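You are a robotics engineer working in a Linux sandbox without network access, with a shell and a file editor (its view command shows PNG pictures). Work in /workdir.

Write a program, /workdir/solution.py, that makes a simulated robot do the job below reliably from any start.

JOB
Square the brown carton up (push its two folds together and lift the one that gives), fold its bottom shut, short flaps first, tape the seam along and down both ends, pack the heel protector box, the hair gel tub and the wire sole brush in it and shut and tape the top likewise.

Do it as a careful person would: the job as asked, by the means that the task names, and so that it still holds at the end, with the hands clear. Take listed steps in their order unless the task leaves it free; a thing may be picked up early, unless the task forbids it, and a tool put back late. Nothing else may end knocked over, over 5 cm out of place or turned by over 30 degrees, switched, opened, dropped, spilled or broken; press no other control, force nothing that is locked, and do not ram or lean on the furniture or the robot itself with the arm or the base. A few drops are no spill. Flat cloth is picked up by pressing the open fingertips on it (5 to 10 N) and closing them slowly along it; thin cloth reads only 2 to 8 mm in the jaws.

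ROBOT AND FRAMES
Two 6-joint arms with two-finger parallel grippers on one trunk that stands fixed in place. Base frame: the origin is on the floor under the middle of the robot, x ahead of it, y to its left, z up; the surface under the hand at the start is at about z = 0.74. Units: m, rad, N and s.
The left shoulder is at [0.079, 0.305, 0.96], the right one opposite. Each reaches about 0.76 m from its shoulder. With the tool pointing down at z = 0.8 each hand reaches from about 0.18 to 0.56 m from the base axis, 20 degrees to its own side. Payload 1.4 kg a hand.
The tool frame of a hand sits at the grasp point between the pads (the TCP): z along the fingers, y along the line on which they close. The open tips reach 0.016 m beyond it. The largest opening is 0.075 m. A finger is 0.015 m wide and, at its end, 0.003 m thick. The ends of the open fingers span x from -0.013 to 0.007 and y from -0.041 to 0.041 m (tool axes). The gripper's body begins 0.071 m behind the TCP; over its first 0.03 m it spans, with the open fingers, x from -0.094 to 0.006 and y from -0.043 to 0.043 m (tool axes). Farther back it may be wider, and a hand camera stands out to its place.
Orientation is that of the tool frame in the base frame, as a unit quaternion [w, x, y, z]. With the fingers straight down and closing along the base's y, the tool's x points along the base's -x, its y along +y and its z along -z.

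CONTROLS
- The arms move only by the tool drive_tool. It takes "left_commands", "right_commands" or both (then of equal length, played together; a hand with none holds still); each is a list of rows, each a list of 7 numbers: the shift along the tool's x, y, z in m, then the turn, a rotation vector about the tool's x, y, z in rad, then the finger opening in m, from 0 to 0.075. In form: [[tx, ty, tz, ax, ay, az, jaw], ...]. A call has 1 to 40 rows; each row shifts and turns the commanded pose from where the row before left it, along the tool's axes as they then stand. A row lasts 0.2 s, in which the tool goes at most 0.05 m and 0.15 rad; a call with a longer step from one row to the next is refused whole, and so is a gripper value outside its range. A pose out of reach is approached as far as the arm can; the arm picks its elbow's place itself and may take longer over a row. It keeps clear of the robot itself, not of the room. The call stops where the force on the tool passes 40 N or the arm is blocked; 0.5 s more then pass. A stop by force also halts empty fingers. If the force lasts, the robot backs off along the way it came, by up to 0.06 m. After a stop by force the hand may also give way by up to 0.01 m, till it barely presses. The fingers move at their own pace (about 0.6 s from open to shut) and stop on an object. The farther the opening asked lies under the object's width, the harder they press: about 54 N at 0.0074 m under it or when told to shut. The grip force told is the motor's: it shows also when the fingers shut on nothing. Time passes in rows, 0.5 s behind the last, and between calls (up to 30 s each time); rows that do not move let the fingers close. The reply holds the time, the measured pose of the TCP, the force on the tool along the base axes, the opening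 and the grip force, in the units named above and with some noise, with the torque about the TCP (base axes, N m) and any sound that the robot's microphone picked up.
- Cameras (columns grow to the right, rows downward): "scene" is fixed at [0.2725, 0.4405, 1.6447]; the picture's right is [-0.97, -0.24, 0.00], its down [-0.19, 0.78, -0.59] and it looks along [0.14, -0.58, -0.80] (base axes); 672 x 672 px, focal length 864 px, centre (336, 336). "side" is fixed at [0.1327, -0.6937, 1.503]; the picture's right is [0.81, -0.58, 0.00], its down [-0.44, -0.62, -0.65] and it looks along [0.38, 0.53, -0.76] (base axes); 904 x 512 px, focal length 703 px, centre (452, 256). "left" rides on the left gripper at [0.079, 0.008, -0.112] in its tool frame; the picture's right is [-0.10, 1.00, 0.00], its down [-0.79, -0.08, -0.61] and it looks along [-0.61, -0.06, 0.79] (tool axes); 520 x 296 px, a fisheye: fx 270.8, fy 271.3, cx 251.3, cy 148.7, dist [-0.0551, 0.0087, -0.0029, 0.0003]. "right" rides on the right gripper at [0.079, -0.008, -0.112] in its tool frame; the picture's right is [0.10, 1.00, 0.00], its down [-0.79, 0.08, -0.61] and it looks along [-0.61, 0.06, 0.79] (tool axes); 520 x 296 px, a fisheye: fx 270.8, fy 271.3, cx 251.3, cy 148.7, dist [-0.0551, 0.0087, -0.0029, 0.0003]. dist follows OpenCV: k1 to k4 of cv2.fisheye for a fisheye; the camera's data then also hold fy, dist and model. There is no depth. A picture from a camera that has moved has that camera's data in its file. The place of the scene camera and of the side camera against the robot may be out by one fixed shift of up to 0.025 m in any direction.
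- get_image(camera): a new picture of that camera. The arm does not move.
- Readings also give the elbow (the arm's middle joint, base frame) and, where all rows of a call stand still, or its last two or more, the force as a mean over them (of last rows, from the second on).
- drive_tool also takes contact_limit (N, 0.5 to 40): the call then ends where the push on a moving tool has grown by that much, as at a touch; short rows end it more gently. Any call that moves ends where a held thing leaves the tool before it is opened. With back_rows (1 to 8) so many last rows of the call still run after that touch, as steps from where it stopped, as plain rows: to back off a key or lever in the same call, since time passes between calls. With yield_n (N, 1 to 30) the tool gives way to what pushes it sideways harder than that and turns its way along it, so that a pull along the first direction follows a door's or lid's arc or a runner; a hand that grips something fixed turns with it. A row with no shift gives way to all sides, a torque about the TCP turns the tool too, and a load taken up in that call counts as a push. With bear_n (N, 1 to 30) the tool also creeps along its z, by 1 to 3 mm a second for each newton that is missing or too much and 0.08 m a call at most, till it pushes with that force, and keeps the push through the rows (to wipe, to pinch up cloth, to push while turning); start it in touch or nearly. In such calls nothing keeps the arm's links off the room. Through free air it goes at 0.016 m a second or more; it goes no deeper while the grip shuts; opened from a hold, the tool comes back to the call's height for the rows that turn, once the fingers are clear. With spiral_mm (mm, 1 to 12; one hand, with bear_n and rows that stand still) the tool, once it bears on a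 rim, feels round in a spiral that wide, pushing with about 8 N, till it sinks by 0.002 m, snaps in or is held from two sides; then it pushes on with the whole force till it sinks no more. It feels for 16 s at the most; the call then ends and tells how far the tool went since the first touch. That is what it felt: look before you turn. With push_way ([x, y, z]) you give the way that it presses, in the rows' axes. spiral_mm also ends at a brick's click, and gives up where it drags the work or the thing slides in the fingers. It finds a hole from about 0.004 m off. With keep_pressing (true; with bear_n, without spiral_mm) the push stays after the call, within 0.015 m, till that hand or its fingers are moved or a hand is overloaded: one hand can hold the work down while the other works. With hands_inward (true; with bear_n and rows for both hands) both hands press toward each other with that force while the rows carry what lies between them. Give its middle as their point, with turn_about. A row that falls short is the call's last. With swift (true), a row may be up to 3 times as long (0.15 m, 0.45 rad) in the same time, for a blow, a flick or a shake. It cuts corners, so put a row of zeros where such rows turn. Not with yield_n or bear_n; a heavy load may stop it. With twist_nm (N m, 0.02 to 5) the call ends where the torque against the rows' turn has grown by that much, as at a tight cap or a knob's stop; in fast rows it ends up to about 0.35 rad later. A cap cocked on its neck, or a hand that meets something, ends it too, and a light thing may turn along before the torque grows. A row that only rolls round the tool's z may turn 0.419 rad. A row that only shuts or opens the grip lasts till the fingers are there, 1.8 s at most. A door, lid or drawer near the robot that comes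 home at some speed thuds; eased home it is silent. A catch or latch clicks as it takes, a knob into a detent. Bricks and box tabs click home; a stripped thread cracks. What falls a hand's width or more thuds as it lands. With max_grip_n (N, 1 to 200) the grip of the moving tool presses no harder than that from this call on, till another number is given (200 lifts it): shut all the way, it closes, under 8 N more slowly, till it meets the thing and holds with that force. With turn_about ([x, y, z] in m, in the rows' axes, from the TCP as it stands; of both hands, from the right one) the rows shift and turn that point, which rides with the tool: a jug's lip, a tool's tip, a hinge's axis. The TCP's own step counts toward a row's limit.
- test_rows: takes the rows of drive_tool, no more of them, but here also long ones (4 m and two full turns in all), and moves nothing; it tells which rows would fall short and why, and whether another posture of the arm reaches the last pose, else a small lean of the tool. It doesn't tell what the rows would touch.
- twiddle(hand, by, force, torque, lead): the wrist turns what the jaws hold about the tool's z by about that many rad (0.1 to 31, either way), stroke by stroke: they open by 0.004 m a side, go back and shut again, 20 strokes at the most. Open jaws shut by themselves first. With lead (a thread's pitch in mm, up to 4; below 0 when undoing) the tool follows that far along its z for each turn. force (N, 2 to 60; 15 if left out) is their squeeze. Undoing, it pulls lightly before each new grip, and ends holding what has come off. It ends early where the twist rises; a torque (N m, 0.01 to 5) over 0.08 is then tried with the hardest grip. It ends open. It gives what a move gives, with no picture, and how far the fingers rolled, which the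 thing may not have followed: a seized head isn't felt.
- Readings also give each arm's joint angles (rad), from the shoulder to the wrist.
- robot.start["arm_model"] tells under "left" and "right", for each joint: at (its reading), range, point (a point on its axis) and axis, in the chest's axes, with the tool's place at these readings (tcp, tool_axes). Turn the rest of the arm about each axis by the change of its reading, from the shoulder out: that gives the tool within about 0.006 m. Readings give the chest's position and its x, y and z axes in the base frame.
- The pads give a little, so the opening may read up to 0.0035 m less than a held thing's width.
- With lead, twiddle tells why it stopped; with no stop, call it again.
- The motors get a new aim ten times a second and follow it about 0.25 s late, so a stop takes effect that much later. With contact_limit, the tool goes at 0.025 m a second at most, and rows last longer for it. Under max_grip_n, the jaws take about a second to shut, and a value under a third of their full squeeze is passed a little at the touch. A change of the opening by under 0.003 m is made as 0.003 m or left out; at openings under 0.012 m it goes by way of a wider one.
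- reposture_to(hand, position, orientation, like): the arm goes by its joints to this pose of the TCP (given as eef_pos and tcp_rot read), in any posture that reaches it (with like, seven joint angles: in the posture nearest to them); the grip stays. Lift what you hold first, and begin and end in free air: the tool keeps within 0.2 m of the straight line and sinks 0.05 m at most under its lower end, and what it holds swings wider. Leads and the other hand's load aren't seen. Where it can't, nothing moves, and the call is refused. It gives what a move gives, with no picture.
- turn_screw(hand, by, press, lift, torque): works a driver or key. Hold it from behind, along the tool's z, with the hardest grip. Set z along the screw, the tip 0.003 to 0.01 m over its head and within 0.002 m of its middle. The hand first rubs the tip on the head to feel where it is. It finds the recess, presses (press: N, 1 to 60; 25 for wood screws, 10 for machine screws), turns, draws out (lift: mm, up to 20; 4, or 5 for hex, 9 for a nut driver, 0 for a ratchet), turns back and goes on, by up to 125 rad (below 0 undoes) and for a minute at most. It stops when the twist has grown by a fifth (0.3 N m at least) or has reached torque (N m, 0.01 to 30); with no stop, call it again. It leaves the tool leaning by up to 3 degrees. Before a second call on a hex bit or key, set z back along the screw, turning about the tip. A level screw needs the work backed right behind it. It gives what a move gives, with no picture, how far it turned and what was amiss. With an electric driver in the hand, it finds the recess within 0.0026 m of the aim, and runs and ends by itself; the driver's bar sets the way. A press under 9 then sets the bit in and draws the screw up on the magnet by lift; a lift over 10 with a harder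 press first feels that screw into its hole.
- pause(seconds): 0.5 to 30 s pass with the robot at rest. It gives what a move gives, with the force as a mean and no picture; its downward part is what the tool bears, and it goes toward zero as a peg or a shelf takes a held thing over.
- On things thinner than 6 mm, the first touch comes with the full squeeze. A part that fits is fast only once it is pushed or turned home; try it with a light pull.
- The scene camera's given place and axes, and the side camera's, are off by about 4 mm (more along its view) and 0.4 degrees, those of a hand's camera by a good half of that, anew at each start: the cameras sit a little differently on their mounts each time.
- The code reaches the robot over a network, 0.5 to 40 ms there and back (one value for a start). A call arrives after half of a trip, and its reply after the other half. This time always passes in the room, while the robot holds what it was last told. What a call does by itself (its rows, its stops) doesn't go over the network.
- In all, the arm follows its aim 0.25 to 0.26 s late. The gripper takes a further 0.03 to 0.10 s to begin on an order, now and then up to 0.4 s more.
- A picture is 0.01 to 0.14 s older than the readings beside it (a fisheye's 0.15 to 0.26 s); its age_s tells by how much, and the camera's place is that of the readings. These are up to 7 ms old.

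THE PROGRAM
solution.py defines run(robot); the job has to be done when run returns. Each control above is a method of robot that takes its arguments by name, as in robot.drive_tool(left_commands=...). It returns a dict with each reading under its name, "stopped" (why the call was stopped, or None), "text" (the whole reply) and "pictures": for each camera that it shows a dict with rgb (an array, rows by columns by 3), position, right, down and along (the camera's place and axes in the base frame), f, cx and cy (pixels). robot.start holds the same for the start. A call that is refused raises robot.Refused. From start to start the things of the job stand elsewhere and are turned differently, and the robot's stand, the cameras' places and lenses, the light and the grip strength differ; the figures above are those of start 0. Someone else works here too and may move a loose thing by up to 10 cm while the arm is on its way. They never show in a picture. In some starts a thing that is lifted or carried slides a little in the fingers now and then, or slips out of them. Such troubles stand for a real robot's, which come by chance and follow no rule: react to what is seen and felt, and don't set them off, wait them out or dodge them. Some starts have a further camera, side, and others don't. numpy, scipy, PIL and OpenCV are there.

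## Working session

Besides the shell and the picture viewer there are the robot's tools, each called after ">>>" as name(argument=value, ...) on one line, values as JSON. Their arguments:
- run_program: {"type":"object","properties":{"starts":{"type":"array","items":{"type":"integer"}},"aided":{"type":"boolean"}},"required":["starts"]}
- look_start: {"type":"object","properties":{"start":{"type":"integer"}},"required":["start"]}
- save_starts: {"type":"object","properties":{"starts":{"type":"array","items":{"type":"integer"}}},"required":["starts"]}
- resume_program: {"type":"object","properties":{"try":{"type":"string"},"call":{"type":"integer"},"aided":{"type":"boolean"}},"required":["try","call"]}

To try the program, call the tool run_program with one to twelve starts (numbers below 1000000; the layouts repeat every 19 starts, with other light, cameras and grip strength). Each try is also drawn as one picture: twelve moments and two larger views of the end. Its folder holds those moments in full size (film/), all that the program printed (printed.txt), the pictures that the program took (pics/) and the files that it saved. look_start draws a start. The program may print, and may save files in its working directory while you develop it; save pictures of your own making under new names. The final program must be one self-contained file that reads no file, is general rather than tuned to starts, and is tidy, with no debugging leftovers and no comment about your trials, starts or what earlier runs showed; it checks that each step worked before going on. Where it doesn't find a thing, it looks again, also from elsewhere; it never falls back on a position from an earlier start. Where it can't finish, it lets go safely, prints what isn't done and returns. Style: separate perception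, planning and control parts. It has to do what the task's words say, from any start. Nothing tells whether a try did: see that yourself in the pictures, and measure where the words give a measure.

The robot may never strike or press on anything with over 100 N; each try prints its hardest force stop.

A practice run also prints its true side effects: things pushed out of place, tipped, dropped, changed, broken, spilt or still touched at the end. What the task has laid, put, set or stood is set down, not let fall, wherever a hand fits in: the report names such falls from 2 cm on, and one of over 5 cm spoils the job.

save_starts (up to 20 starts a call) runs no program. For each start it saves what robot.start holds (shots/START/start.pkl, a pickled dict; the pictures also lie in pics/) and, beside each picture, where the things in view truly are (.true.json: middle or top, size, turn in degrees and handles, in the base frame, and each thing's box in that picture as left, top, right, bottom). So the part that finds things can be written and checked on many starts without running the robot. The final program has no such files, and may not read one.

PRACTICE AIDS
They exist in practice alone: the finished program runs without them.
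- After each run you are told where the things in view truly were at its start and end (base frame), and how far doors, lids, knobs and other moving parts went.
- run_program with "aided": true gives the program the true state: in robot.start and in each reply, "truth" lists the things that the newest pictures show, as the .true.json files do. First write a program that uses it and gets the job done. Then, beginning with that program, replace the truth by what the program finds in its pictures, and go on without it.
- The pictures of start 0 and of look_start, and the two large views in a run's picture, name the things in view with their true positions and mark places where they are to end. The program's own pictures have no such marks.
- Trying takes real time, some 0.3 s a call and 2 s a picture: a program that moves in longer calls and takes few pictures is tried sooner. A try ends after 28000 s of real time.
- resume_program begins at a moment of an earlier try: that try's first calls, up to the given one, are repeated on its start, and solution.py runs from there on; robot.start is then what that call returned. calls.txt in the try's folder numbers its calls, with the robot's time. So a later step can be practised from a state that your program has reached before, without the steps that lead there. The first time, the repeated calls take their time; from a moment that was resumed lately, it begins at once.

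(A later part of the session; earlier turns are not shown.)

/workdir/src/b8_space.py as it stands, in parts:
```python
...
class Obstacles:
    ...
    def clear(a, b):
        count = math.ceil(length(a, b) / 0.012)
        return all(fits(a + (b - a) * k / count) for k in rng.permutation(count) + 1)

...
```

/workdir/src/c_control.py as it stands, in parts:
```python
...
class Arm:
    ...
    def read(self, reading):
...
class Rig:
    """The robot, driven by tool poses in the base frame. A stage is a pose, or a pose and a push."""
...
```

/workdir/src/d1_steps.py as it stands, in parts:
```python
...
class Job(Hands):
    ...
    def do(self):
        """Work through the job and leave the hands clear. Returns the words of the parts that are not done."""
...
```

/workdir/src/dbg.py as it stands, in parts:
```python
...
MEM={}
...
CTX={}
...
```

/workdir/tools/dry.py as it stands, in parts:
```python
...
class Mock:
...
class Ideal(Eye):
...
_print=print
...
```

View /workdir/runs/106_start64/film.png

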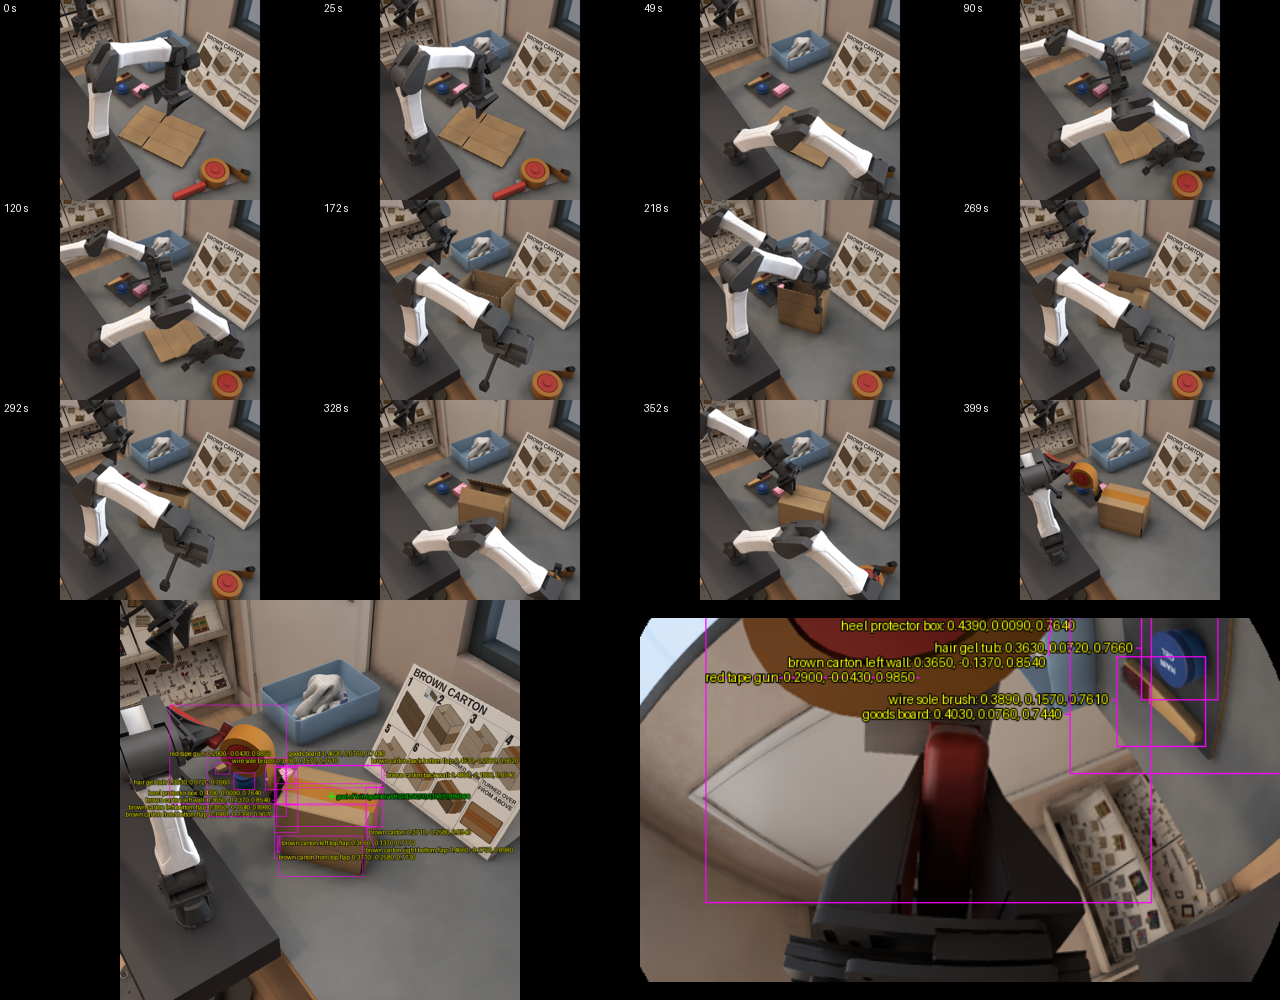

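```bash
cd /workdir && cat src/b8_space.py; sed -n 1,135p src/b9_plans.py
```

```text
# =============================================================================
# Planning: the room that the arms need
# =============================================================================

class Body:
    """The links and the hand of one arm as balls: rows of x, y, z and radius."""

    UPRIGHT = vec(0, 0, math.pi / 2, 0, math.pi / 2, 0)
    # Link, and the ball's place ahead of and above the shoulder in the upright posture.
    LINKS = [(0, -0.02, -0.055, 0.06), (0, 0, 0, 0.05), (1, 0, 0.09, 0.04), (1, 0, 0.18, 0.04), (1, 0, 0.264, 0.052), (2, 0.05, 0.315, 0.048),
             (2, 0.11, 0.324, 0.036), (2, 0.155, 0.324, 0.036), (2, 0.2, 0.324, 0.036), (2, 0.245, 0.324, 0.046),
             (3, 0.315, 0.372, 0.038), (4, 0.319, 0.324, 0.038)]
    PALM = ([(-0.044, 0, -0.128, 0.033), (0.08, 0, -0.114, 0.018), (0.045, 0, -0.12, 0.008), (0.015, 0, -0.125, 0.008)]
            + [(x, y, -0.084, 0.019) for x in (-0.077, -0.044, -0.011) for y in (-0.026, 0, 0.026)]
            + [(-0.088, y, -0.076, 0.009) for y in (-0.037, -0.012, 0.012, 0.037)])
    FINGER = np.array([(-0.003, 0.002, 0.011, 0.005), (-0.0035, 0.0025, 0.0055, 0.006), (-0.004, 0.003, 0.0, 0.007),
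                       (-0.006, 0.004, -0.0075, 0.008), (-0.008, 0.005, -0.015, 0.009), (-0.0085, 0.006, -0.024, 0.01),
                       (-0.009, 0.007, -0.033, 0.011), (-0.026, 0.007, -0.036, 0.011), (-0.0105, 0.008, -0.045, 0.012),
                       (-0.012, 0.009, -0.056, 0.013), (-0.04, 0.009, -0.056, 0.013), (-0.068, 0.009, -0.06, 0.013)])
    FIXED = 2  # so many of the first balls stay where they are
    ENDS = 14  # so many of the last balls are the slim ends of the two fingers
    # The robot keeps its links and its hand so much farther from the other arm.
    GUARD = vec(*[0.008] * 10, 0.026, 0.01), np.full(len(PALM) + 2 * len(FINGER), -0.005)

    def __init__(self, kin):
        self.kin = self.nominal = kin
        back = [inverse(T) for T in kin.frames(self.UPRIGHT)]
        shoulder = apply(inverse(back[0]), kin.points[1])
        self.owner = [link[0] for link in self.LINKS]
        self.centres = np.array([(*apply(back[i], shoulder + vec(x, 0, z)), 1) for i, x, z, _ in self.LINKS])
        self.radii = [link[3] for link in self.LINKS]

    def hand(self, jaw):
        fingers = np.stack([(self.FINGER + vec(0, jaw / 2, 0, 0)) * vec(1, s, 1, 1) for s in (1, -1)], 1)
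        return np.vstack([self.PALM, fingers[::-1].reshape(-1, 4)])

    def balls(self, q, held, kin=None):
        """The arm's balls in a posture, followed by those that ride on the tool."""
        frames = (kin or self.kin).frames(q)
        links = (frames[..., self.owner, :, :] @ self.centres[:, :, None])[..., 0]
        links[..., 3] = self.radii
        return np.concatenate([links, placed(frames[..., -1, :, :] @ self.kin.home, held)], -2)

    def reckoned(self, q, held):
        """The balls that the robot itself keeps off the other arm in a posture told; it knows of no flaws and no cargo."""
        links, hand = self.GUARD
        balls = self.balls(q, held, self.nominal)
        balls[..., 3] += np.concatenate([links, np.full(len(held) - len(hand), -1), hand])
        return balls


def placed(T, balls):
    balls = np.asarray(balls, float).reshape(-1, 4)
    centres = apply(T, balls[:, :3])
    return np.concatenate([centres, np.broadcast_to(balls[:, 3:], centres.shape[:-1] + (1,))], -1)


def apart(a, b):
    """The least distance between two sets of balls."""
    p, q = a[..., :3], b[..., :3]
    squares = (p * p).sum(-1)[..., None] + (q * q).sum(-1)[..., None, :] - 2 * p @ np.swapaxes(q, -1, -2)
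    return (np.sqrt(np.maximum(squares, 0)) - a[..., :, None, 3] - b[..., None, :, 3]).min((-1, -2))


class Obstacles:
    """Blocks to keep clear of, blocks that the fingertips may touch, and perhaps the other arm's claim."""

    ARM_GAP = 0.006

    def __init__(self, blocks, claim=None, touched=()):
        self.count = len(blocks)
        blocks = [*blocks, *touched]
        back = inverse(np.array([b.frame for b in blocks]))
        self.turns, self.shifts = back[:, :3, :3].reshape(-1, 3).T, back[:, :3, 3].ravel()
        self.halves = np.array([b.half for b in blocks]).ravel()
        self.claim = claim

    def distances(self, balls):
        """Rows for the balls, columns for the blocks."""
        d = np.abs(balls[..., :3] @ self.turns + self.shifts) - self.halves
        x, y, z = d[..., 0::3], d[..., 1::3], d[..., 2::3]
        outside = np.sqrt(np.maximum(x, 0) ** 2 + np.maximum(y, 0) ** 2 + np.maximum(z, 0) ** 2)
        d = outside + np.minimum(np.maximum(np.maximum(x, y), z), 0) - balls[..., 3:]
        d[..., -Body.ENDS:, self.count:] = np.inf
        return d

    def room(self, body, held, q, give=0.0):
        """How far an arm stays from all this in a posture, in which its joints give way by so much."""
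        balls = body.balls(q, held)
        room = self.distances(balls[..., Body.FIXED:, :]).min((-1, -2))
        if self.claim is None:
            return room
        return np.minimum(room, np.minimum(apart(balls, self.claim[0]), apart(body.reckoned(q + give, held), self.claim[1])) - self.ARM_GAP)


def background(balls):
    """The back of the table, where other things may stand, brought as near as some balls leave room for."""
    low = balls[balls[..., 2] - balls[..., 3] < TABLE + BACKGROUND.half[2] + 0.03]
    front = max([0.57, *(low[:, 0] + low[:, 3])]) + 0.03
    return Block(pose((front + BACKGROUND.half[0], 0, TABLE)), 2 * BACKGROUND.half)


def find_route(body, held, obstacles, start, goal, wanted=0.03):
    """Postures that lead from one posture to another with room to spare, or None."""
    kin = body.kin
    low, high = np.minimum(kin.limits[:, 0] + 0.1, np.minimum(start, goal)), np.maximum(kin.limits[:, 1] - 0.1, np.maximum(start, goal))
    low[2] = min(0.5, start[2], goal[2])
    weights = vec(0.45, 0.45, 0.35, 0.2, 0.17, 0.08)
    ends = [(q, obstacles.room(body, held, q) - 0.002) for q in (start, goal)]
    rng = np.random.default_rng(0)

    def length(a, b):
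        return np.linalg.norm((a - b) * weights, axis=-1)

    def fits(q):
        need = min(wanted, *(room + 0.15 * length(q, end) for end, room in ends))
        return obstacles.room(body, held, q) >= need and math.dist(apply(kin.forward(q), kin.centre)[:2], kin.base[:2]) > 0.1

    def clear(a, b):
        count = math.ceil(length(a, b) / 0.012)
        return all(fits(a + (b - a) * k / count) for k in rng.permutation(count) + 1)

    def chain(tree, i):
        return [] if i is None else chain(tree, tree[1][i]) + [tree[0][i]]

    if clear(start, goal):
        return [start, goal]
    trees = [([start], [None]), ([goal], [None])]
    for attempt in range(1500):
        (nodes, parents), (others, _) = trees[attempt % 2], trees[1 - attempt % 2]
        spread = 0.25 + attempt / 1000
        target = np.clip(start + rng.uniform(-0.1, 1.1) * (goal - start) + rng.normal(0, spread, 6), low, high)
        near = int(length(np.array(nodes), target).argmin())
        q = nodes[near] + (target - nodes[near]) * min(1.0, rng.uniform(0.04, 0.2) / max(length(nodes[near], target), 1e-9))
        if not clear(nodes[near], q):
            continue
        nodes.append(q)
        parents.append(near)
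        meet = int(length(np.array(others), q).argmin())
        if clear(q, others[meet]):
            i, j = (len(nodes) - 1, meet) if attempt % 2 == 0 else (meet, len(nodes) - 1)
            route = chain(trees[0], i) + chain(trees[1], j)[::-1]
            break
    else:
        return None
    for _ in range(40):
        i, j = sorted(rng.integers(0, len(route) - 1, 2))
        a, b = (route[k] + rng.uniform() * (route[k + 1] - route[k]) for k in (i, j))
        if i < j and clear(a, b):
            route = route[:i + 1] + [a, b] + route[j + 1:]
    short = [0]
    while short[-1] < len(route) - 1:
        short.append(next(k for k in range(len(route) - 1, short[-1], -1)
                          if k == short[-1] + 1 or clear(route[short[-1]], route[k])))
    return [route[k] for k in short]


# =============================================================================
# Planning: how to hold the hand
# =============================================================================

def spread_turns():
    """Tool axes spread evenly over all ways in which the fingers point down or level."""
    out = []
    for slant in np.arange(0, 100, 9) * DEG:
        for heading in np.linspace(0, 2 * math.pi, max(1, round(36 * math.sin(slant))), endpoint=False):
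            lean = rot(vec(math.sin(heading), -math.cos(heading), 0) * slant)
            out += [lean @ hand(roll) for roll in np.arange(-180, 180, 15) * DEG]
    return np.array(out)


TURNS = spread_turns()
TIP = vec(-0.003, 0, 0.016)  # the middle of the ends of the fingers
CAMERA = vec(0.079, 0, -0.112)
OPEN, SHUT, PINCH_JAW = 0.075, 0.0, 0.05
ALL = object()


def turns_about(y, slants=np.arange(-90, 91, 5) * DEG):
    """Tool axes for fingers that close along a level line, either way round."""
    return np.concatenate([rot(np.outer(slants, y)) @ axes(-Z, y * sign) for sign in (1, -1)])


def touching(point, normal, turns, jaw=0.0):
    """Tool poses whose fingertips just touch a face over one of its points."""
    proud = np.abs(normal @ turns)[..., :2] @ vec(0.007, jaw / 2 + 0.003)
    return pose(point + proud[..., None] * normal - turns @ TIP, turns)


class Stage:
    """One moment of a move: the poses to choose from, the push to exert and what stands round the arm."""

    def __init__(self, poses, space, push=np.zeros(3)):
        self.poses, self.space, self.push = poses, space, push


def choose(arm, stages, jaw, cost=0.0, least=0.0):
    """The pick among the stages' poses that leaves most reach and room, as a path; None where there is none."""
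    margin = np.min([arm.kin.margin(s.poses) for s in stages], 0)
    able = np.flatnonzero((margin > 0.05) & np.isfinite(cost))
    if not len(able):
        return None
    margin = np.min([arm.margin(s.poses[able], s.push) for s in stages], 0)
    score = np.where(margin > 0.05, 3 * np.minimum(margin, 0.3), -np.inf) - np.broadcast_to(cost, len(stages[0].poses))[able]
    order = np.argsort(-score)[:2000]
    able, score, held = able[order], score[order], arm.held(jaw)
    room = np.min([s.space.room(arm.body, held, *arm.give(s.poses[able], s.push)) for s in stages], 0)
    score = np.where(room >= least, score + 75 * np.minimum(room, 0.02), -np.inf)
    best = int(score.argmax())
    arm.note = (round(float(margin[order][best]), 2), round(float(room[best]), 4), round(float(room.max()), 4))
    return [(s.poses[able[best]], s.push) for s in stages] if np.isfinite(score[best]) else None


def around(blocks, carton=None, touched=(), claim=None, floors=()):
    """The blocks, the trunk and the carton as obstacles; fingertips may touch the table, the floors and the panels named."""
    panels = carton.panels() if carton else {}
    touched = panels if touched is ALL else touched
    return Obstacles([*blocks, *TRUNK, *(b for k, b in panels.items() if k not in touched)], claim,
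                     [TABLE_TOP, *floors, *(panels[k] for k in touched)])


def clearance(carton, blocks):
    """How far the carton's panels stay from the blocks."""
    grid = np.array([(x, 0, z) for x in (-1, -0.5, 0, 0.5, 1) for z in (-1, 0, 1)])
    points = np.vstack([apply(panel.frame, grid * panel.half) for panel in carton.panels().values()])
    return Obstacles(blocks).distances(np.column_stack([points, np.zeros(len(points))])).min() if blocks else np.inf


def passes(carton, frames, blocks):
    """Whether the carton keeps clear of the blocks on its way through the frames."""
    return min(clearance(carton.moved(T), blocks) for T in frames) >= min(0.008, clearance(carton, blocks) - 0.001)


def each(choices, turns):
    """Every one of the choices with every one of the turns, as two arrays of equal length."""
    choices = np.asarray(choices, float)
    return np.repeat(choices, len(turns), 0), np.tile(turns, (len(choices), 1, 1))


def facing(target, heading, slant, distance, askance):
    """The tool pose from which the hand's camera sees a point, clear of the fingers, at a slant from straight down."""
    turn = hand(heading + askance, slant - 21 * DEG)
    sight = hand(heading, slant)[:, 2]
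    return pose(target - sight * distance - turn @ CAMERA, turn)


def plan_withdrawal(arm, space):
    """A short path that draws the hand back along its fingers, or as nearly so as reach and room allow."""
    back = -arm.pose[:3, 2]
    ways = unit(back + vec(0 * Z, Z / 2, Z, 3 * Z, Z + X, Z - X, Z + Y, Z - Y, 0.9 * Z - back))
    return choose(arm, [Stage(shifted(arm.pose, ways * far), space) for far in (0.03, 0.06)], arm.jaw, 1 - ways @ back, -1)


def plan_lookout(arm, target, blocks, claim, wall=None):
    """A pose for a close look at a point: from above, or at a slant if the point is on a wall with that normal."""
    ahead = math.atan2(*(target - arm.kin.base)[1::-1])
    heading, best = (ahead, 22 * DEG) if wall is None else (math.atan2(-wall[1], -wall[0]), 50 * DEG)
    aside, slant, distance = (a.ravel() for a in np.meshgrid(np.arange(-45, 46, 15) * DEG, best + np.arange(-12, 29, 8) * DEG, (0.33, 0.37, 0.42, 0.47)))
    askance = np.clip(wrap(ahead - heading), -40 * DEG, 40 * DEG)
    poses = np.array([facing(target, *choice, askance) for choice in zip(heading + aside, slant, distance)])
    cost = 0.6 * np.abs(aside) + np.abs(slant - best) + 3 * np.abs(distance - 0.33 - (target[2] - TABLE))
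    cost += 5 * np.maximum(poses[:, 0, 3] - 0.52, 0)
    return choose(arm, [Stage(poses, around(blocks, claim=claim))], OPEN, cost, 0.025)


# =============================================================================
# Planning: squaring the carton and moving it
# =============================================================================

SQUEEZES = np.array([(2, 8), (3, 16), (5, 20), (9, 20), (14, 20), (20, 18), (28, 16), (38, 14), (50, 11), (65, 9), (80, 8),
                     (92, 6), (102, 3)]) * (DEG, 1)  # opening of the sleeve, and the push between its folds
SQUARING_PLACE = vec(0.435, -0.195, -99 * DEG)  # x, y and yaw
OVERBEND = np.array([105, 115, 125, 135, 141]) * DEG


def amiss(frame, goal):
    """How far a frame is from a goal, turn included."""
    far, turn = gap(frame, goal)
    return far + 0.2 * turn


def slides_toward(sheet, goal):
    """Places for the flat carton that are nearer to a goal, the best first."""
    turn = gap(sheet.frame, goal.frame)[1]
    frames = [shifted(blend(sheet.frame, goal.frame, share), (x, y, 0)) for share in np.array([1, 0.7, 0.45]) * min(1, 1 / max(turn, 1e-6))
              for x in (0, -0.025, 0.025) for y in (0, -0.025, 0.025, -0.06)]
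    return [sheet.moved(T) for T in sorted(frames, key=lambda T: amiss(T, goal.frame))
            if amiss(T, goal.frame) < 0.75 * amiss(sheet.frame, goal.frame)]
```

```bash
cd /workdir && cat tools/dry.py; cat tools/state.py
```

```text
"""dry run of the steps with ideal outcomes and random flaws: python3 tools/dry.py 0 4 ... (start = layout + 19*seed)"""
exec(open('/workdir/tools/state.py').read())
import sys,traceback
GUNS={1:(0.40,-0.48,-8),2:(0.55,-0.449,14),4:(0.459,-0.564,-11),7:(0.41,-0.55,0),8:(0.5,-0.5,-20),9:(0.48,-0.53,8),10:(0.55,-0.65,3),11:(0.55,-0.6,-10),12:(0.57,-0.595,7),13:(0.55,-0.54,0),14:(0.4,-0.45,-12),15:(0.53,-0.5,10)}
class Mock:
    Refused=KeyError; n=0; t=0.0
    def __init__(s,i): s.start=start(i)
    def reply(s): s.n+=1; return dict(s.start,stopped=None,text='heard: snap',time_s=s.t)
    def drive_tool(s,**k):
        for h in ('left_commands','right_commands'):
            if h in k:
                r=np.array(k[h]); assert 1<=len(r)<=40 and np.linalg.norm(r[:,:3],axis=1).max()<=0.05 and np.linalg.norm(r[:,3:6],axis=1).max()<=0.15,(h,np.linalg.norm(r[:,:3],axis=1).max(),np.linalg.norm(r[:,3:6],axis=1).max())
        s.t+=0.5+0.2*len(r); return s.reply()
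    def pause(s,**k): return s.reply()
    def reposture_to(s,**k): return s.reply()
NEAREST={}
def ideal(self,*a,**k):
    for arm,p in a[0].items():
        m=min(arm.flaws.nominal.margin(arm.loaded(*(x if isinstance(x,tuple) else (x,NO_FORCE)))) for x in p)
        if m<0.01: print('!!MARGIN',arm.side,round(m,3),traceback.extract_stack()[-3].name,end=' ')
        if CTX['eye'].clutter:
            B=arm.body.balls(arm.kin.joints(np.array([x[0] if isinstance(x,tuple) else x for x in p])),arm.held()); D=Obstacles(CTX['eye'].clutter).distances(B); d=D.min(); w=np.unravel_index(D.argmin(),D.shape)
            if d<NEAREST.get('d',9): NEAREST.update(d=float(round(d,3)),at='>'.join(f.name for f in traceback.extract_stack()[-6:-2]),ball=arm.side+I(B[w[:2]],1000),t=round(self.robot.t))
    r=_follow(self,*a,**k)
    for x in self.arms: x.pose=x.aim.copy(); x.q=x.kin.joints(x.aim); x.width=max(x.jaw,CTX.get('girth',0.0036))
    return r
Rig.follow=ideal
Rig.note=lambda self,r: setattr(self,'reply',r) or setattr(self,'sounds',['snap'] if any(f.name=='cut_tape' for f in traceback.extract_stack()) else []) or r
class Ideal(Eye):
    def __init__(s,rig,i):
        Eye.__init__(s,rig); s.th=th=truth(i%19)
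        if 'red tape gun' not in th: x,y,a=GUNS[i%19]; th['red tape gun']=dict(centre=vec(x,y,0.769),yaw=a,size=[.3,.13,.058])
        s.expect(true_sheet(th) if 'brown carton' in th else Carton.lying(0.37,-0.06,-108*DEG,88*DEG))
        for n in NAMES:
            if NAMES[n] in th: Eye.set_down(s,s.kinds[n][0],true_frame(th,n))
        s.clutter=true_blocks(th,False,NAMES.values())
        rng=np.random.default_rng(i)
        for a in rig.arms:
            if i>=19: a.calibrate(a.flaws.nudged(Flaws.SPREAD*rng.normal(0,0.9,19)))
        s.rng=rng; s.jit=i>=19; s.moves=int(i>=57)*2
    def expect(s,c):
        if getattr(s,'jit',0) and s.carton is not None and np.abs(c.frame-s.carton.frame).max()>0.02 and amiss(c.frame,s.carton.frame)<0.7 and np.abs(c.frame[:3,3]-s.carton.frame[:3,3]).max()>1e-4:
            c=c.moved(shifted(turn_about(c.frame[:3,3],Z*s.rng.normal(0,2.5*DEG))@c.frame,(*s.rng.normal(0,0.005,2),0)))
        Eye.expect(s,c)
    def look(s,*a,**k):
        if s.moves and s.rng.uniform()<0.04 and not CTX['job'].loads:
            n=s.rng.choice([n for n in s.NAMES[:5] if s.knows(n) and not s.packed(n)]); th=s.belief.guesses[n]
            for _ in range(30):
                d=rot(Z*s.rng.uniform(0,6.3))@X*s.rng.uniform(0.03,0.1); t2=th.moved(shifted(th.frame,d))
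                pts=np.vstack([apply(b.frame,Scenery.CORNERS*b.half) for b in t2.blocks()]); pts=np.column_stack([np.vstack([pts,t2.frame[:3,3]]),np.zeros(len(pts)+1)])
                oth=[b for m,t in s.belief.things().items() if m!=n and not s.packed(m) for b in t.blocks()]+s.clutter
                if oth and pts[:,0].min()>0.25 and pts[:,1].min()>-0.8 and Obstacles(oth).distances(pts).min()>0.02 and not (n=='carton' and any(s.packed(g.name) for g in GOODS)):
                    if n not in('carton','gun'): t2=t2.moved(pose((*t2.frame[:2,3],TABLE),t2.frame[:3,:3]))
                    s.belief.guesses[n]=t2; s.moves-=1; print('[moved %s %s]'%(n[:4],I(d[:2],1000)),end=''); break
    def seen(s,*a): return True
    def tint(s,f): return 0.7
    def lost(s,*a): return False
    def set_down(s,kind,goal): name=kind.name; Eye.set_down(s,kind,goal); print('' if name=='gun' or s.packed(name) else '[relay '+name[:4]+']',end='')
    def see_held(s,name,arm,hold): return hold
def SHOW(*a): pass
_take=Hands.take
def take(s,arm,kind,plan):
    CTX['girth']=kind.girth; p=_take(s,arm,kind,plan); CTX.pop('girth'); return p
Hands.take=take
def bear(s,arm,look=False):
    l=s.loads[arm]; arm.carry(placed(l.hold,l.kind.balls),l.kind.weight,apply(l.hold,l.kind.heavy_at)); return l
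Hands.bear=bear
_print=print
def print(*a,**k):
    if a[0]!='Done:': _print(*a,**k)
REC=MARK=GOOD=ROLLER=DBG=SHOW
if __name__=='__main__':
  for i in map(int,sys.argv[1:]):
    r=Mock(i%19); rig=Rig(r); eye=Ideal(rig,i); MEM.clear(); j=Job(rig,eye); CTX.update(rig=rig,eye=eye,job=j,woes=0,most=6); t0=time.time(); NEAREST.clear()
    print(i,*[I((a.flaws.numbers[3:6])/DEG) for a in rig.arms],end=' ')
    try: print(j.do(),r.n,'calls',round(r.t),'s; cpu',round(time.time()-t0),NEAREST if NEAREST.get('d',1)<0.02 else '')
    except Trouble as e: print('TROUBLE',e,[f.name for f in traceback.extract_tb(e.__traceback__)][2:])
    except SystemExit: print('GIVEN UP')
    except KeyError as e: print('missing',e)
exec(open('/workdir/tools/layouts.py').read().split("if __name__")[0])
import time
class Rb: start=start(0)
def state(t):
    """job as at the mark whose time is t (newest such)"""
    f=max((f for f in glob.glob('/workdir/states/*.pkl') if abs(float(os.path.basename(f).split('_')[0])-t)<0.051),key=os.path.getmtime)
    d=pload(f); rig=Rig(Rb); MEM.clear(); MEM.update(d['mem'])
    for a,v in zip(rig.arms,d['arms']): a.__dict__.update(v); a.kin=a.body.kin=a.flaws.kin; a.pose=a.aim.copy(); a.width=a.jaw
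    eye=DevEye(rig); j=Job(rig,eye); CTX.update(rig=rig,eye=eye,job=j); j.__dict__.update(MEM.get('job',{})); return j
_choose=choose
VERB=[0]
def choose(arm,stages,jaw,cost=0.0,least=0.0):
    p=_choose(arm,stages,jaw,cost,least)
    if p is None and VERB[0]: print(arm.side); why(arm,stages,jaw,1)
    return p
```

```bash
cd /workdir && cat > tmp/mem.py <<'E'
import sys,resource
sys.argv=['x']
exec(open('/workdir/tools/dry.py').read().split("if __name__")[0])
_c=choose; peak=[0]
def choose(*a,**k):
    p=_c(*a,**k); m=resource.getrusage(resource.RUSAGE_SELF).ru_maxrss//1024
    if m>peak[0]+30: peak[0]=m; _print('peak',m,'MB',traceback.extract_stack()[-2].name)
    return p
i=7
r=Mock(i%19); rig=Rig(r); eye=Ideal(rig,i); MEM.clear(); j=Job(rig,eye); CTX.update(rig=rig,eye=eye,job=j,woes=0,most=6); t0=time.time()
_print(j.do(),time.time()-t0)
E
python3 -u tmp/mem.py 2>&1 | tail -12
```

```text
peak 103 MB plan_lookout
peak 235 MB plan_slide
peak 323 MB plan_tuck
peak 1483 MB plan_steady
[relay heel][relay wire][] 23.62096071243286
```

```bash
cd /workdir && sed -n 135,400p src/b9_plans.py
```

```text
def plan_slide(left, right, sheet, goal, blocks):
    """Paths for two fingertips that press on the flat carton and drag it to another place.

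    The fingers stand nearly upright on it, for their outer edges do not grip.
    """
    spots = np.array([(x, 0.007, z) for x in (-0.13, -0.065, 0, 0.065, 0.13) for z in (-0.085, 0, 0.085)])
    places = [sheet.moved(blend(sheet.frame, goal.frame, s)) for s in np.linspace(0, 1, 5)]
    if not passes(sheet, [place.frame for place in places], blocks):
        return None
    paths, pivot = {}, None
    for arm, outward in ((left, Y), (right, -Y)):
        spot, turns = each(spots, TURNS[(TURNS[:, 2, 2] < -0.75) & (np.abs(TURNS[:, 2, 1]) < 0.18)])
        cost = 3 + 3 * turns[:, 2, 2] + 2 * np.abs(turns[:, 2, 1]) - 4 * (spot @ (sheet.frame[:3, :3] + goal.frame[:3, :3]).T) @ outward
        if pivot is not None:
            cost = np.where(np.linalg.norm(spot - pivot, axis=1) > 0.16, cost, np.inf)
        claims = [left.claim([stage], SHUT) for stage in paths[left]] if paths else [None] * 9
        moments = [(places[0], 0.035, 0), (places[0], 0, 0), *((c, 0, 8) for c in places), (goal, 0, 0), (goal, 0.035, 0)]
        paths[arm] = choose(arm, [Stage(touching(apply(c.frame, spot) + Z * h, Z, turns), around(blocks, c, ALL, claim), -Z * push)
                                  for (c, h, push), claim in zip(moments, claims)], SHUT, cost, 0.004)
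        if paths[arm] is None:
            return None
        pivot = apply(inverse(sheet.frame), apply(paths[arm][1][0], TIP))
    return paths


def plan_squeeze(left, right, sheet, blocks, gauge, least=0.0):
    """Paths that push the folds together: the left fingertip stays on the table and the right one lifts its fold.

    A fold gives only if it is pushed at the height of its crease. Both hands lean outward with one finger on the table,
    so that the edge of the other finger is at that height; gauge is the opening of the right hand for this. The right
    one goes on alone till the sleeve is bent so far over that it springs back to square, and then lets it come up.
    """
    u = sheet.frame[:3, 0]
    v = np.cross(Z, u)
    near_fold = vec(*sheet.foot[:2], TABLE + Carton.CARD) - u * Carton.LENGTH / 2
    yaws, signs = np.tile(np.arange(-24, 25, 4) * DEG, 2), np.repeat([1, -1], 13)

    def wall(opening):
        return u * math.cos(opening) + Z * math.sin(opening)

    def diagonal(opening):
        return u * Carton.LENGTH + wall(opening) * Carton.WIDTH

    def stage(edge, slant, jaw, opening, push):
        turns = rot(np.outer(yaws, Z)) @ rot(v * slant) @ axes(-Z, np.outer(signs, u))
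        to_edge = TIP - np.sign(slant) * np.outer(signs, Y) * (jaw / 2 + 0.003)
        back = np.sign(slant) * np.outer(0.007 * np.abs(np.sin(yaws)), u)
        sleeve = Carton.lying(*sheet.foot, math.pi / 2 - opening)
        return Stage(pose(edge + back - (turns @ to_edge[..., None])[..., 0], turns), around(blocks, sleeve, ALL), push)

    def far_stage(opening, push, offset=0.0):
        slant = np.interp(opening, (50 * DEG, 135 * DEG), (35 * DEG, 12 * DEG))
        return stage(near_fold + diagonal(opening) + offset, slant, gauge, opening, push)

    first, lean = SQUEEZES[0, 0] if sheet.flat else math.pi / 2 - sheet.skew, 33 * DEG
    squeezes = np.column_stack([np.maximum(SQUEEZES[:, 0], first), np.where(SQUEEZES[:, 0] < first, 4, SQUEEZES[:, 1])])
    stages = [stage(near_fold + Z * h - u * 0.016, -lean, SHUT, first, -Z * push) for h, push in ((0.04, 0), (0, 3))]
    stages += [stage(near_fold, -lean, SHUT, min(a, 85 * DEG), unit(diagonal(a)) @ u * u * push - Z * 3) for a, push in squeezes]
    near = choose(left, stages, SHUT, np.abs(yaws), least)
    stages = [far_stage(first, -Z * push * sheet.flat, Z * h + u * 0.016) for h, push in ((0.04, 0), (0, 3))]
    stages += [far_stage(a, -unit(diagonal(a)) * push - Z * 3 * (a == SQUEEZES[0, 0])) for a, push in squeezes]
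    stages += [far_stage(a, -wall(a) * 6 + np.cross(wall(a), v) * 4.5) for a in OVERBEND]
    stages += [far_stage(a * DEG, -wall(a * DEG) * push, Z * h) for a, push, h in ((120, 3, 0), (105, 0, 0.004), (95, 0, 0.04))]
    far = choose(right, stages, gauge, np.abs(yaws), least)
    return None if near is None or far is None else {left: near, right: far}


def squaring_place(left, right, sheet, blocks):
    """The flat carton at the place nearest to the best one where the hands have room to square it."""
    best = Carton.lying(*SQUARING_PLACE, sheet.skew)
    places = [Carton.lying(*(SQUARING_PLACE + vec(x, y, yaw * DEG)), sheet.skew)
              for x in (0, -0.015, 0.015, 0.03) for y in (0, 0.015, -0.015, 0.03, -0.03, -0.045) for yaw in (0, -6, 6)]
    places.sort(key=lambda place: amiss(place.frame, best.frame))
    return next((place for least in (0.01, 0.004) for place in places
                 if clearance(place, blocks) > 1.5 * least and plan_squeeze(left, right, place, blocks, 0.005, least)), best)


def pinches(offsets, span):
    """Ways to pinch a flap over its free edge that leave room for the palm, in the flap's frame, and how far along the edge each is."""
    slants = np.arange(-75, 76, 5) * DEG
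    inward = np.outer(np.sin(slants), X) - np.outer(np.cos(slants), Z)
    along, turns = each(offsets, np.concatenate([axes(inward, Y), axes(inward, -Y)]))
    poses = pose(np.outer(along, X) + vec(0, Carton.CARD / 2, 0.048), turns)
    palm = apply(poses, np.linspace((-0.094, 0, -0.071), (0.006, 0, -0.071), 11))
    clear = ((palm[..., 2] > Carton.FLAP + 0.008) | (np.abs(palm[..., 0]) > span / 2 + 0.005)).all(1)
    return along[clear], poses[clear]


def at_flap(carton, side, poses, blocks, claim, push=0.0):
    """A stage at which the fingers hold a flap, or are about to."""
    solid = [panel for key, panel in carton.panels().items() if key != (side, 1)]
    return Stage(poses, around(blocks + solid, claim=claim), -Z * push)


def closing_in(carton, side, pinch, bend):
    """Tool poses on the way to a pinch that bends a flap: back from its edge, astride of that, and where the fingers shut."""
    bent = carton.flap(side, 1, carton.flaps[1][side] + bend)
    astride = bent @ pose(Y * 0.052 * math.sin(bend)) @ pinch
    return astride @ pose(-Z * 0.05), astride, bent @ pinch


def plan_carry(arm, carton, goal, blocks, claim):
    """A path for a hand that pinches a long flap at the +z end, lifts the carton, turns it and sets it down.

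    The hand cannot be held level near the table, so it comes to the flap of a lying carton at a slant and bends it up.
    """
    lying = not carton.upright
    places = [blend(carton.frame, goal, s) for s in np.linspace(0.2 * lying, 1, 7)]
    places = [shifted(T, Z * max(0.025 - carton.moved(T).height, (TABLE + 0.15 - T[2, 3]) * lying)) for T in places]
    places.append(shifted(goal, -Z * 0.003))
    if not passes(carton, places, blocks):
        return None
    along, pinch = pinches(np.arange(-0.08, 0.081, 0.02), Carton.LENGTH)
    for side in (FAR,) if lying else (FAR, NEAR):
        stages = [at_flap(carton, side, poses, blocks, claim) for poses in closing_in(carton, side, pinch, -27 * DEG * lying)]
        for there, back in [(carton.moved(T), 0) for T in places] + [(carton.moved(places[-1]), 0.05)]:
            stages.append(at_flap(there, side, there.flap(side, 1) @ pinch @ pose(-Z * back), blocks, claim))
        path = choose(arm, stages, PINCH_JAW, 6 * np.abs(along) + 0.5 * np.abs(pinch[:, 0, 2]), 0.002)
        if path:
            return path
    return None


def pushing_frame(carton, side):
    """A frame in the middle of a wall that rises from the table: x along the table, y outward, z up."""
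    wall = carton.wall(side)
    along = unit(np.cross(wall[:3, 1], Z))
    return pose(wall[:3, 3], np.column_stack([along, np.cross(Z, along), Z]))


def pushed(carton, side, aside, distance):
    """The carton after a push on a wall, so far beside the wall's middle."""
    swing = -aside / (0.0078 if carton.upright else 0.005)
    turn = swing * distance / (1 + abs(swing * aside))
    pivot = carton.frame[:3, 3] + pushing_frame(carton, side)[:3, 0] / swing
    return carton.moved(turn_about(pivot, Z * turn) @ carton.frame)


def pushes_toward(carton, goal):
    """The pushes that bring the carton nearer to a frame, the best first."""
    spans = {side: carton.span(side) for side in (LEFT, NEAR, RIGHT)} if carton.upright else dict.fromkeys((LEFT, RIGHT), 2 * Carton.HINGE[0])
    pushes = [(side, share * span, distance) for side, span in spans.items()
              for share in (-0.37, -0.15, 0.15, 0.37) for distance in np.arange(0.015, 0.11, 0.015)]
    rated = sorted((amiss(pushed(carton, *push).frame, goal), push) for push in pushes)
    return [push for left_over, push in rated if left_over < amiss(carton.frame, goal)]


def plan_nudge(arm, carton, side, aside, distance, blocks, claim):
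    """A path for a fingertip that gives such a push."""
    states = [pushed(carton, side, aside, d) for d in np.linspace(0, distance, 5)]
    if not passes(carton, [state.frame for state in states], blocks):
        return None
    stages = []
    for state, off in [(states[0], 0.025), (states[0], 0.012), *((state, 0) for state in states), (states[-1], 0.025)]:
        face = pushing_frame(state, side)
        stages.append(Stage(touching(apply(face, (aside, Carton.CARD + off, -0.01)), face[:3, 1], TURNS), around(blocks, state, [(side, 0)], claim)))
    return choose(arm, stages, SHUT, 1 + TURNS[:, :, 2] @ pushing_frame(states[2], side)[:3, 1], 0.004)


def plan_clasp(left, right, carton, goal, blocks):
    """Paths for two hands that clasp the standing carton by its end walls and lay it on its far side.

    Only the pads grip the card, so each hand is open across a near corner, with the end of its outer pad on the wall.
    The carton is turned only part way in the air, and then rolled on over its edge.
    """
    edge = vec(0, Carton.WIDTH / 2 + Carton.CARD, -Carton.HINGE[1] - Carton.FLAP)
    landing = [shifted(goal @ turn_about(edge, X * a * DEG), -Z * 0.004) for a in (28, 19, 10, 0)]
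    turning = [blend(carton.frame, landing[0], s) for s in np.linspace(0, 1, 6)]
    places = [carton.frame, *(shifted(T, Z * (TABLE + 0.018 - apply(T, edge)[2])) for T in turning), *landing]
    if not passes(carton, places, blocks):
        return None
    moments = [(places[0], 0.018, 0), (places[0], 0, 0), *((T, 0, 9) for T in places), (places[-1], 0, 0), (goal, 0.018, 0)]
    spin, sign, first, last, cant = (a.reshape(-1, 1) for a in np.meshgrid(
        np.arange(0, 360, 10) * DEG, (1, -1), *[np.array([28, 40, 52]) * DEG] * 2, np.arange(-16, 17, 8) * DEG))
    pad = TIP - sign * Y * OPEN / 2 - np.sign(cant) * X * 0.007
    paths = {}
    for arm, side, out in ((left, LEFT, -X), (right, RIGHT, X)):
        stages = []
        for i, (T, off, push) in enumerate(moments):
            slant = sign * (last + (first - last) * np.interp(i, (3, 8), (1, 0)))
            turns = moments[min(i, 9)][0][:3, :3] @ rot(spin * out) @ axes(-out, Z) @ rot(slant * X) @ rot(cant * Y)
            spot = apply(T, out * (Carton.LENGTH / 2 + Carton.CARD + off) + vec(0, -0.037, 0.008))
            stages.append(Stage(pose(spot - (turns @ pad[..., None])[..., 0], turns),
                                around(blocks, carton.moved(T), [(side, 0)]), -T[:3, :3] @ out * push))
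        paths[arm] = choose(arm, stages, OPEN, (np.abs(cant) + 0.3 * np.abs(first - last))[:, 0], 0.004)
        if paths[arm] is None:
            return None
    return paths


# =============================================================================
# Planning: shutting the flaps
# =============================================================================

SHORTS_IN = {LEFT: 90 * DEG, RIGHT: 90 * DEG}
BRACING = 42 * DEG  # from this angle on a short flap keeps the sleeve square
CREASE_JAW = 0.064


def plan_roll(arm, carton, side, blocks):
    """A path for fingers that pinch a long flap at its left end, turn it in about its hinge and let it come back.

    They point nearly along the hinge, or the broad side of the hand would meet the opposite flap.
    """
    along = np.sign(carton.flap(side, 1)[:3, 0] @ carton.frame[:3, 0])
    slants = np.arange(65, 111, 2.5) * DEG
    inward = np.outer(np.sin(slants), X * along) - np.outer(np.cos(slants), Z)
    pinch = pose((-along * 0.083, Carton.CARD / 2, 0.044), np.concatenate([axes(inward, Y), axes(inward, -Y)]))
    back = pinch @ pose(-Z * 0.05)
    first = carton.flaps[1][side]
    moments = [(first, back, 0), (first, pinch, 0), (min(first, 0), pinch, 5)]
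    moments += [(a, pinch, 7) for a in np.linspace(0, 82 * DEG, 6)[1:]]
    moments += [(66 * DEG, pinch, 4), (42 * DEG, pinch, 0), (42 * DEG, back, 0)]
    stages = []
    for angle, grip, push in moments:
        state = carton.folded({**SHORTS_IN, side: angle})
        solid = [panel for key, panel in state.panels().items() if key not in ((side, 1), (side, 0), (LEFT, 1), (LEFT, 0))]
        stages.append(Stage(state.flap(side, 1) @ grip, around(blocks + solid), -Z * push))
    return choose(arm, stages, 0.01, 2 * np.tile(np.abs(slants - 85 * DEG), 2), 0.004)


def plan_brace(left, right, carton, goal, blocks, slant):
    """Paths for two hands that pinch the short flaps, bring the standing sleeve to a place and shear it square.

    The right one then turns its flap part way in, where it keeps the sleeve square, and later lets it come back. It
    slants far to the near side, to leave room for the other one.
    """
    halfway = carton.sheared(shifted(blend(carton.frame, goal, 0.5), Z * 0.003), carton.skew / 2)
    sheared, square = carton.sheared(shifted(goal, Z * 0.002), -7 * DEG), carton.sheared(goal, 0)
    if not passes(carton, [halfway.frame, goal], blocks):
        return None

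    def stages(side, pinch, bend, then, claims):
        angle = carton.flaps[1][side] + bend
        moments = [(halfway, angle, 0, 0), (sheared, angle, 0, 0), (square, angle, 0, 2), *((square, *moment) for moment in then)]
        moments = [(carton, poses, 0) for poses in closing_in(carton, side, pinch, bend)] + [
            (state, state.flap(side, 1, angle) @ shifted(pinch, Z * back), push) for state, angle, back, push in moments]
        return [at_flap(state, side, poses, blocks, claim, push) for (state, poses, push), claim in zip(moments, claims)]

    first = carton.flaps[1][RIGHT]
    then = [(a, 0, 2) for a in np.linspace(first, max(first, BRACING), 4)[1:]] + [(15 * DEG, *rest) for rest in ((0, 4), (0, 0), (0.05, 0))]
    choices = stages(RIGHT, pinches([0.025 * np.sign(carton.flap(RIGHT, 1)[:3, 0] @ carton.frame[:3, 1])], Carton.WIDTH)[1], 0, then, [None] * 12)
    brace = choose(right, choices, 0.02, 10 * np.abs(choices[5].poses[:, :3, 2] @ goal[:3, 1] - slant))
    if brace is None:
        return None
    claims, (along, pinch) = [right.claim([stage], 0.004) for stage in brace[:9] + brace[8:9]], pinches((-0.02, 0, 0.02), Carton.WIDTH)
    for angle in (-24 * DEG, -32 * DEG):
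        then = [(angle, 0, 2)] * 3 + [(angle, 0.04, 0)]
        hold = choose(left, stages(LEFT, pinch, angle - carton.flaps[1][LEFT], then, claims), PINCH_JAW, 5 * np.abs(along) + np.abs(pinch[:, 0, 2]))
        if hold:
            return {left: hold, right: brace}
    return None


def plan_crease(arm, carton, side, blocks, early, late, least=-0.012):
    """A path for open fingers that fold a short flap in and then pinch it against its wall, so that it stays down.

    One finger leads the flap and the other ends up outside the wall. The claims of the other arm are given for the time
    till the flap is level and for the time after.
    """
    wall, f = carton.wall(side), carton.frame[:3, 1]
    out = wall[:3, 1]
    turns = np.array([rot(out * pitch) @ rot(np.cross(Z, out) * lean) @ axes(-Z, out * sign) for sign in (1, -1)
                      for pitch in np.arange(-50, 51, 5) * DEG for lean in np.arange(5, 26, 5) * DEG])
    aside, turns = each(np.arange(-0.02, 0.031, 0.01), turns)
```

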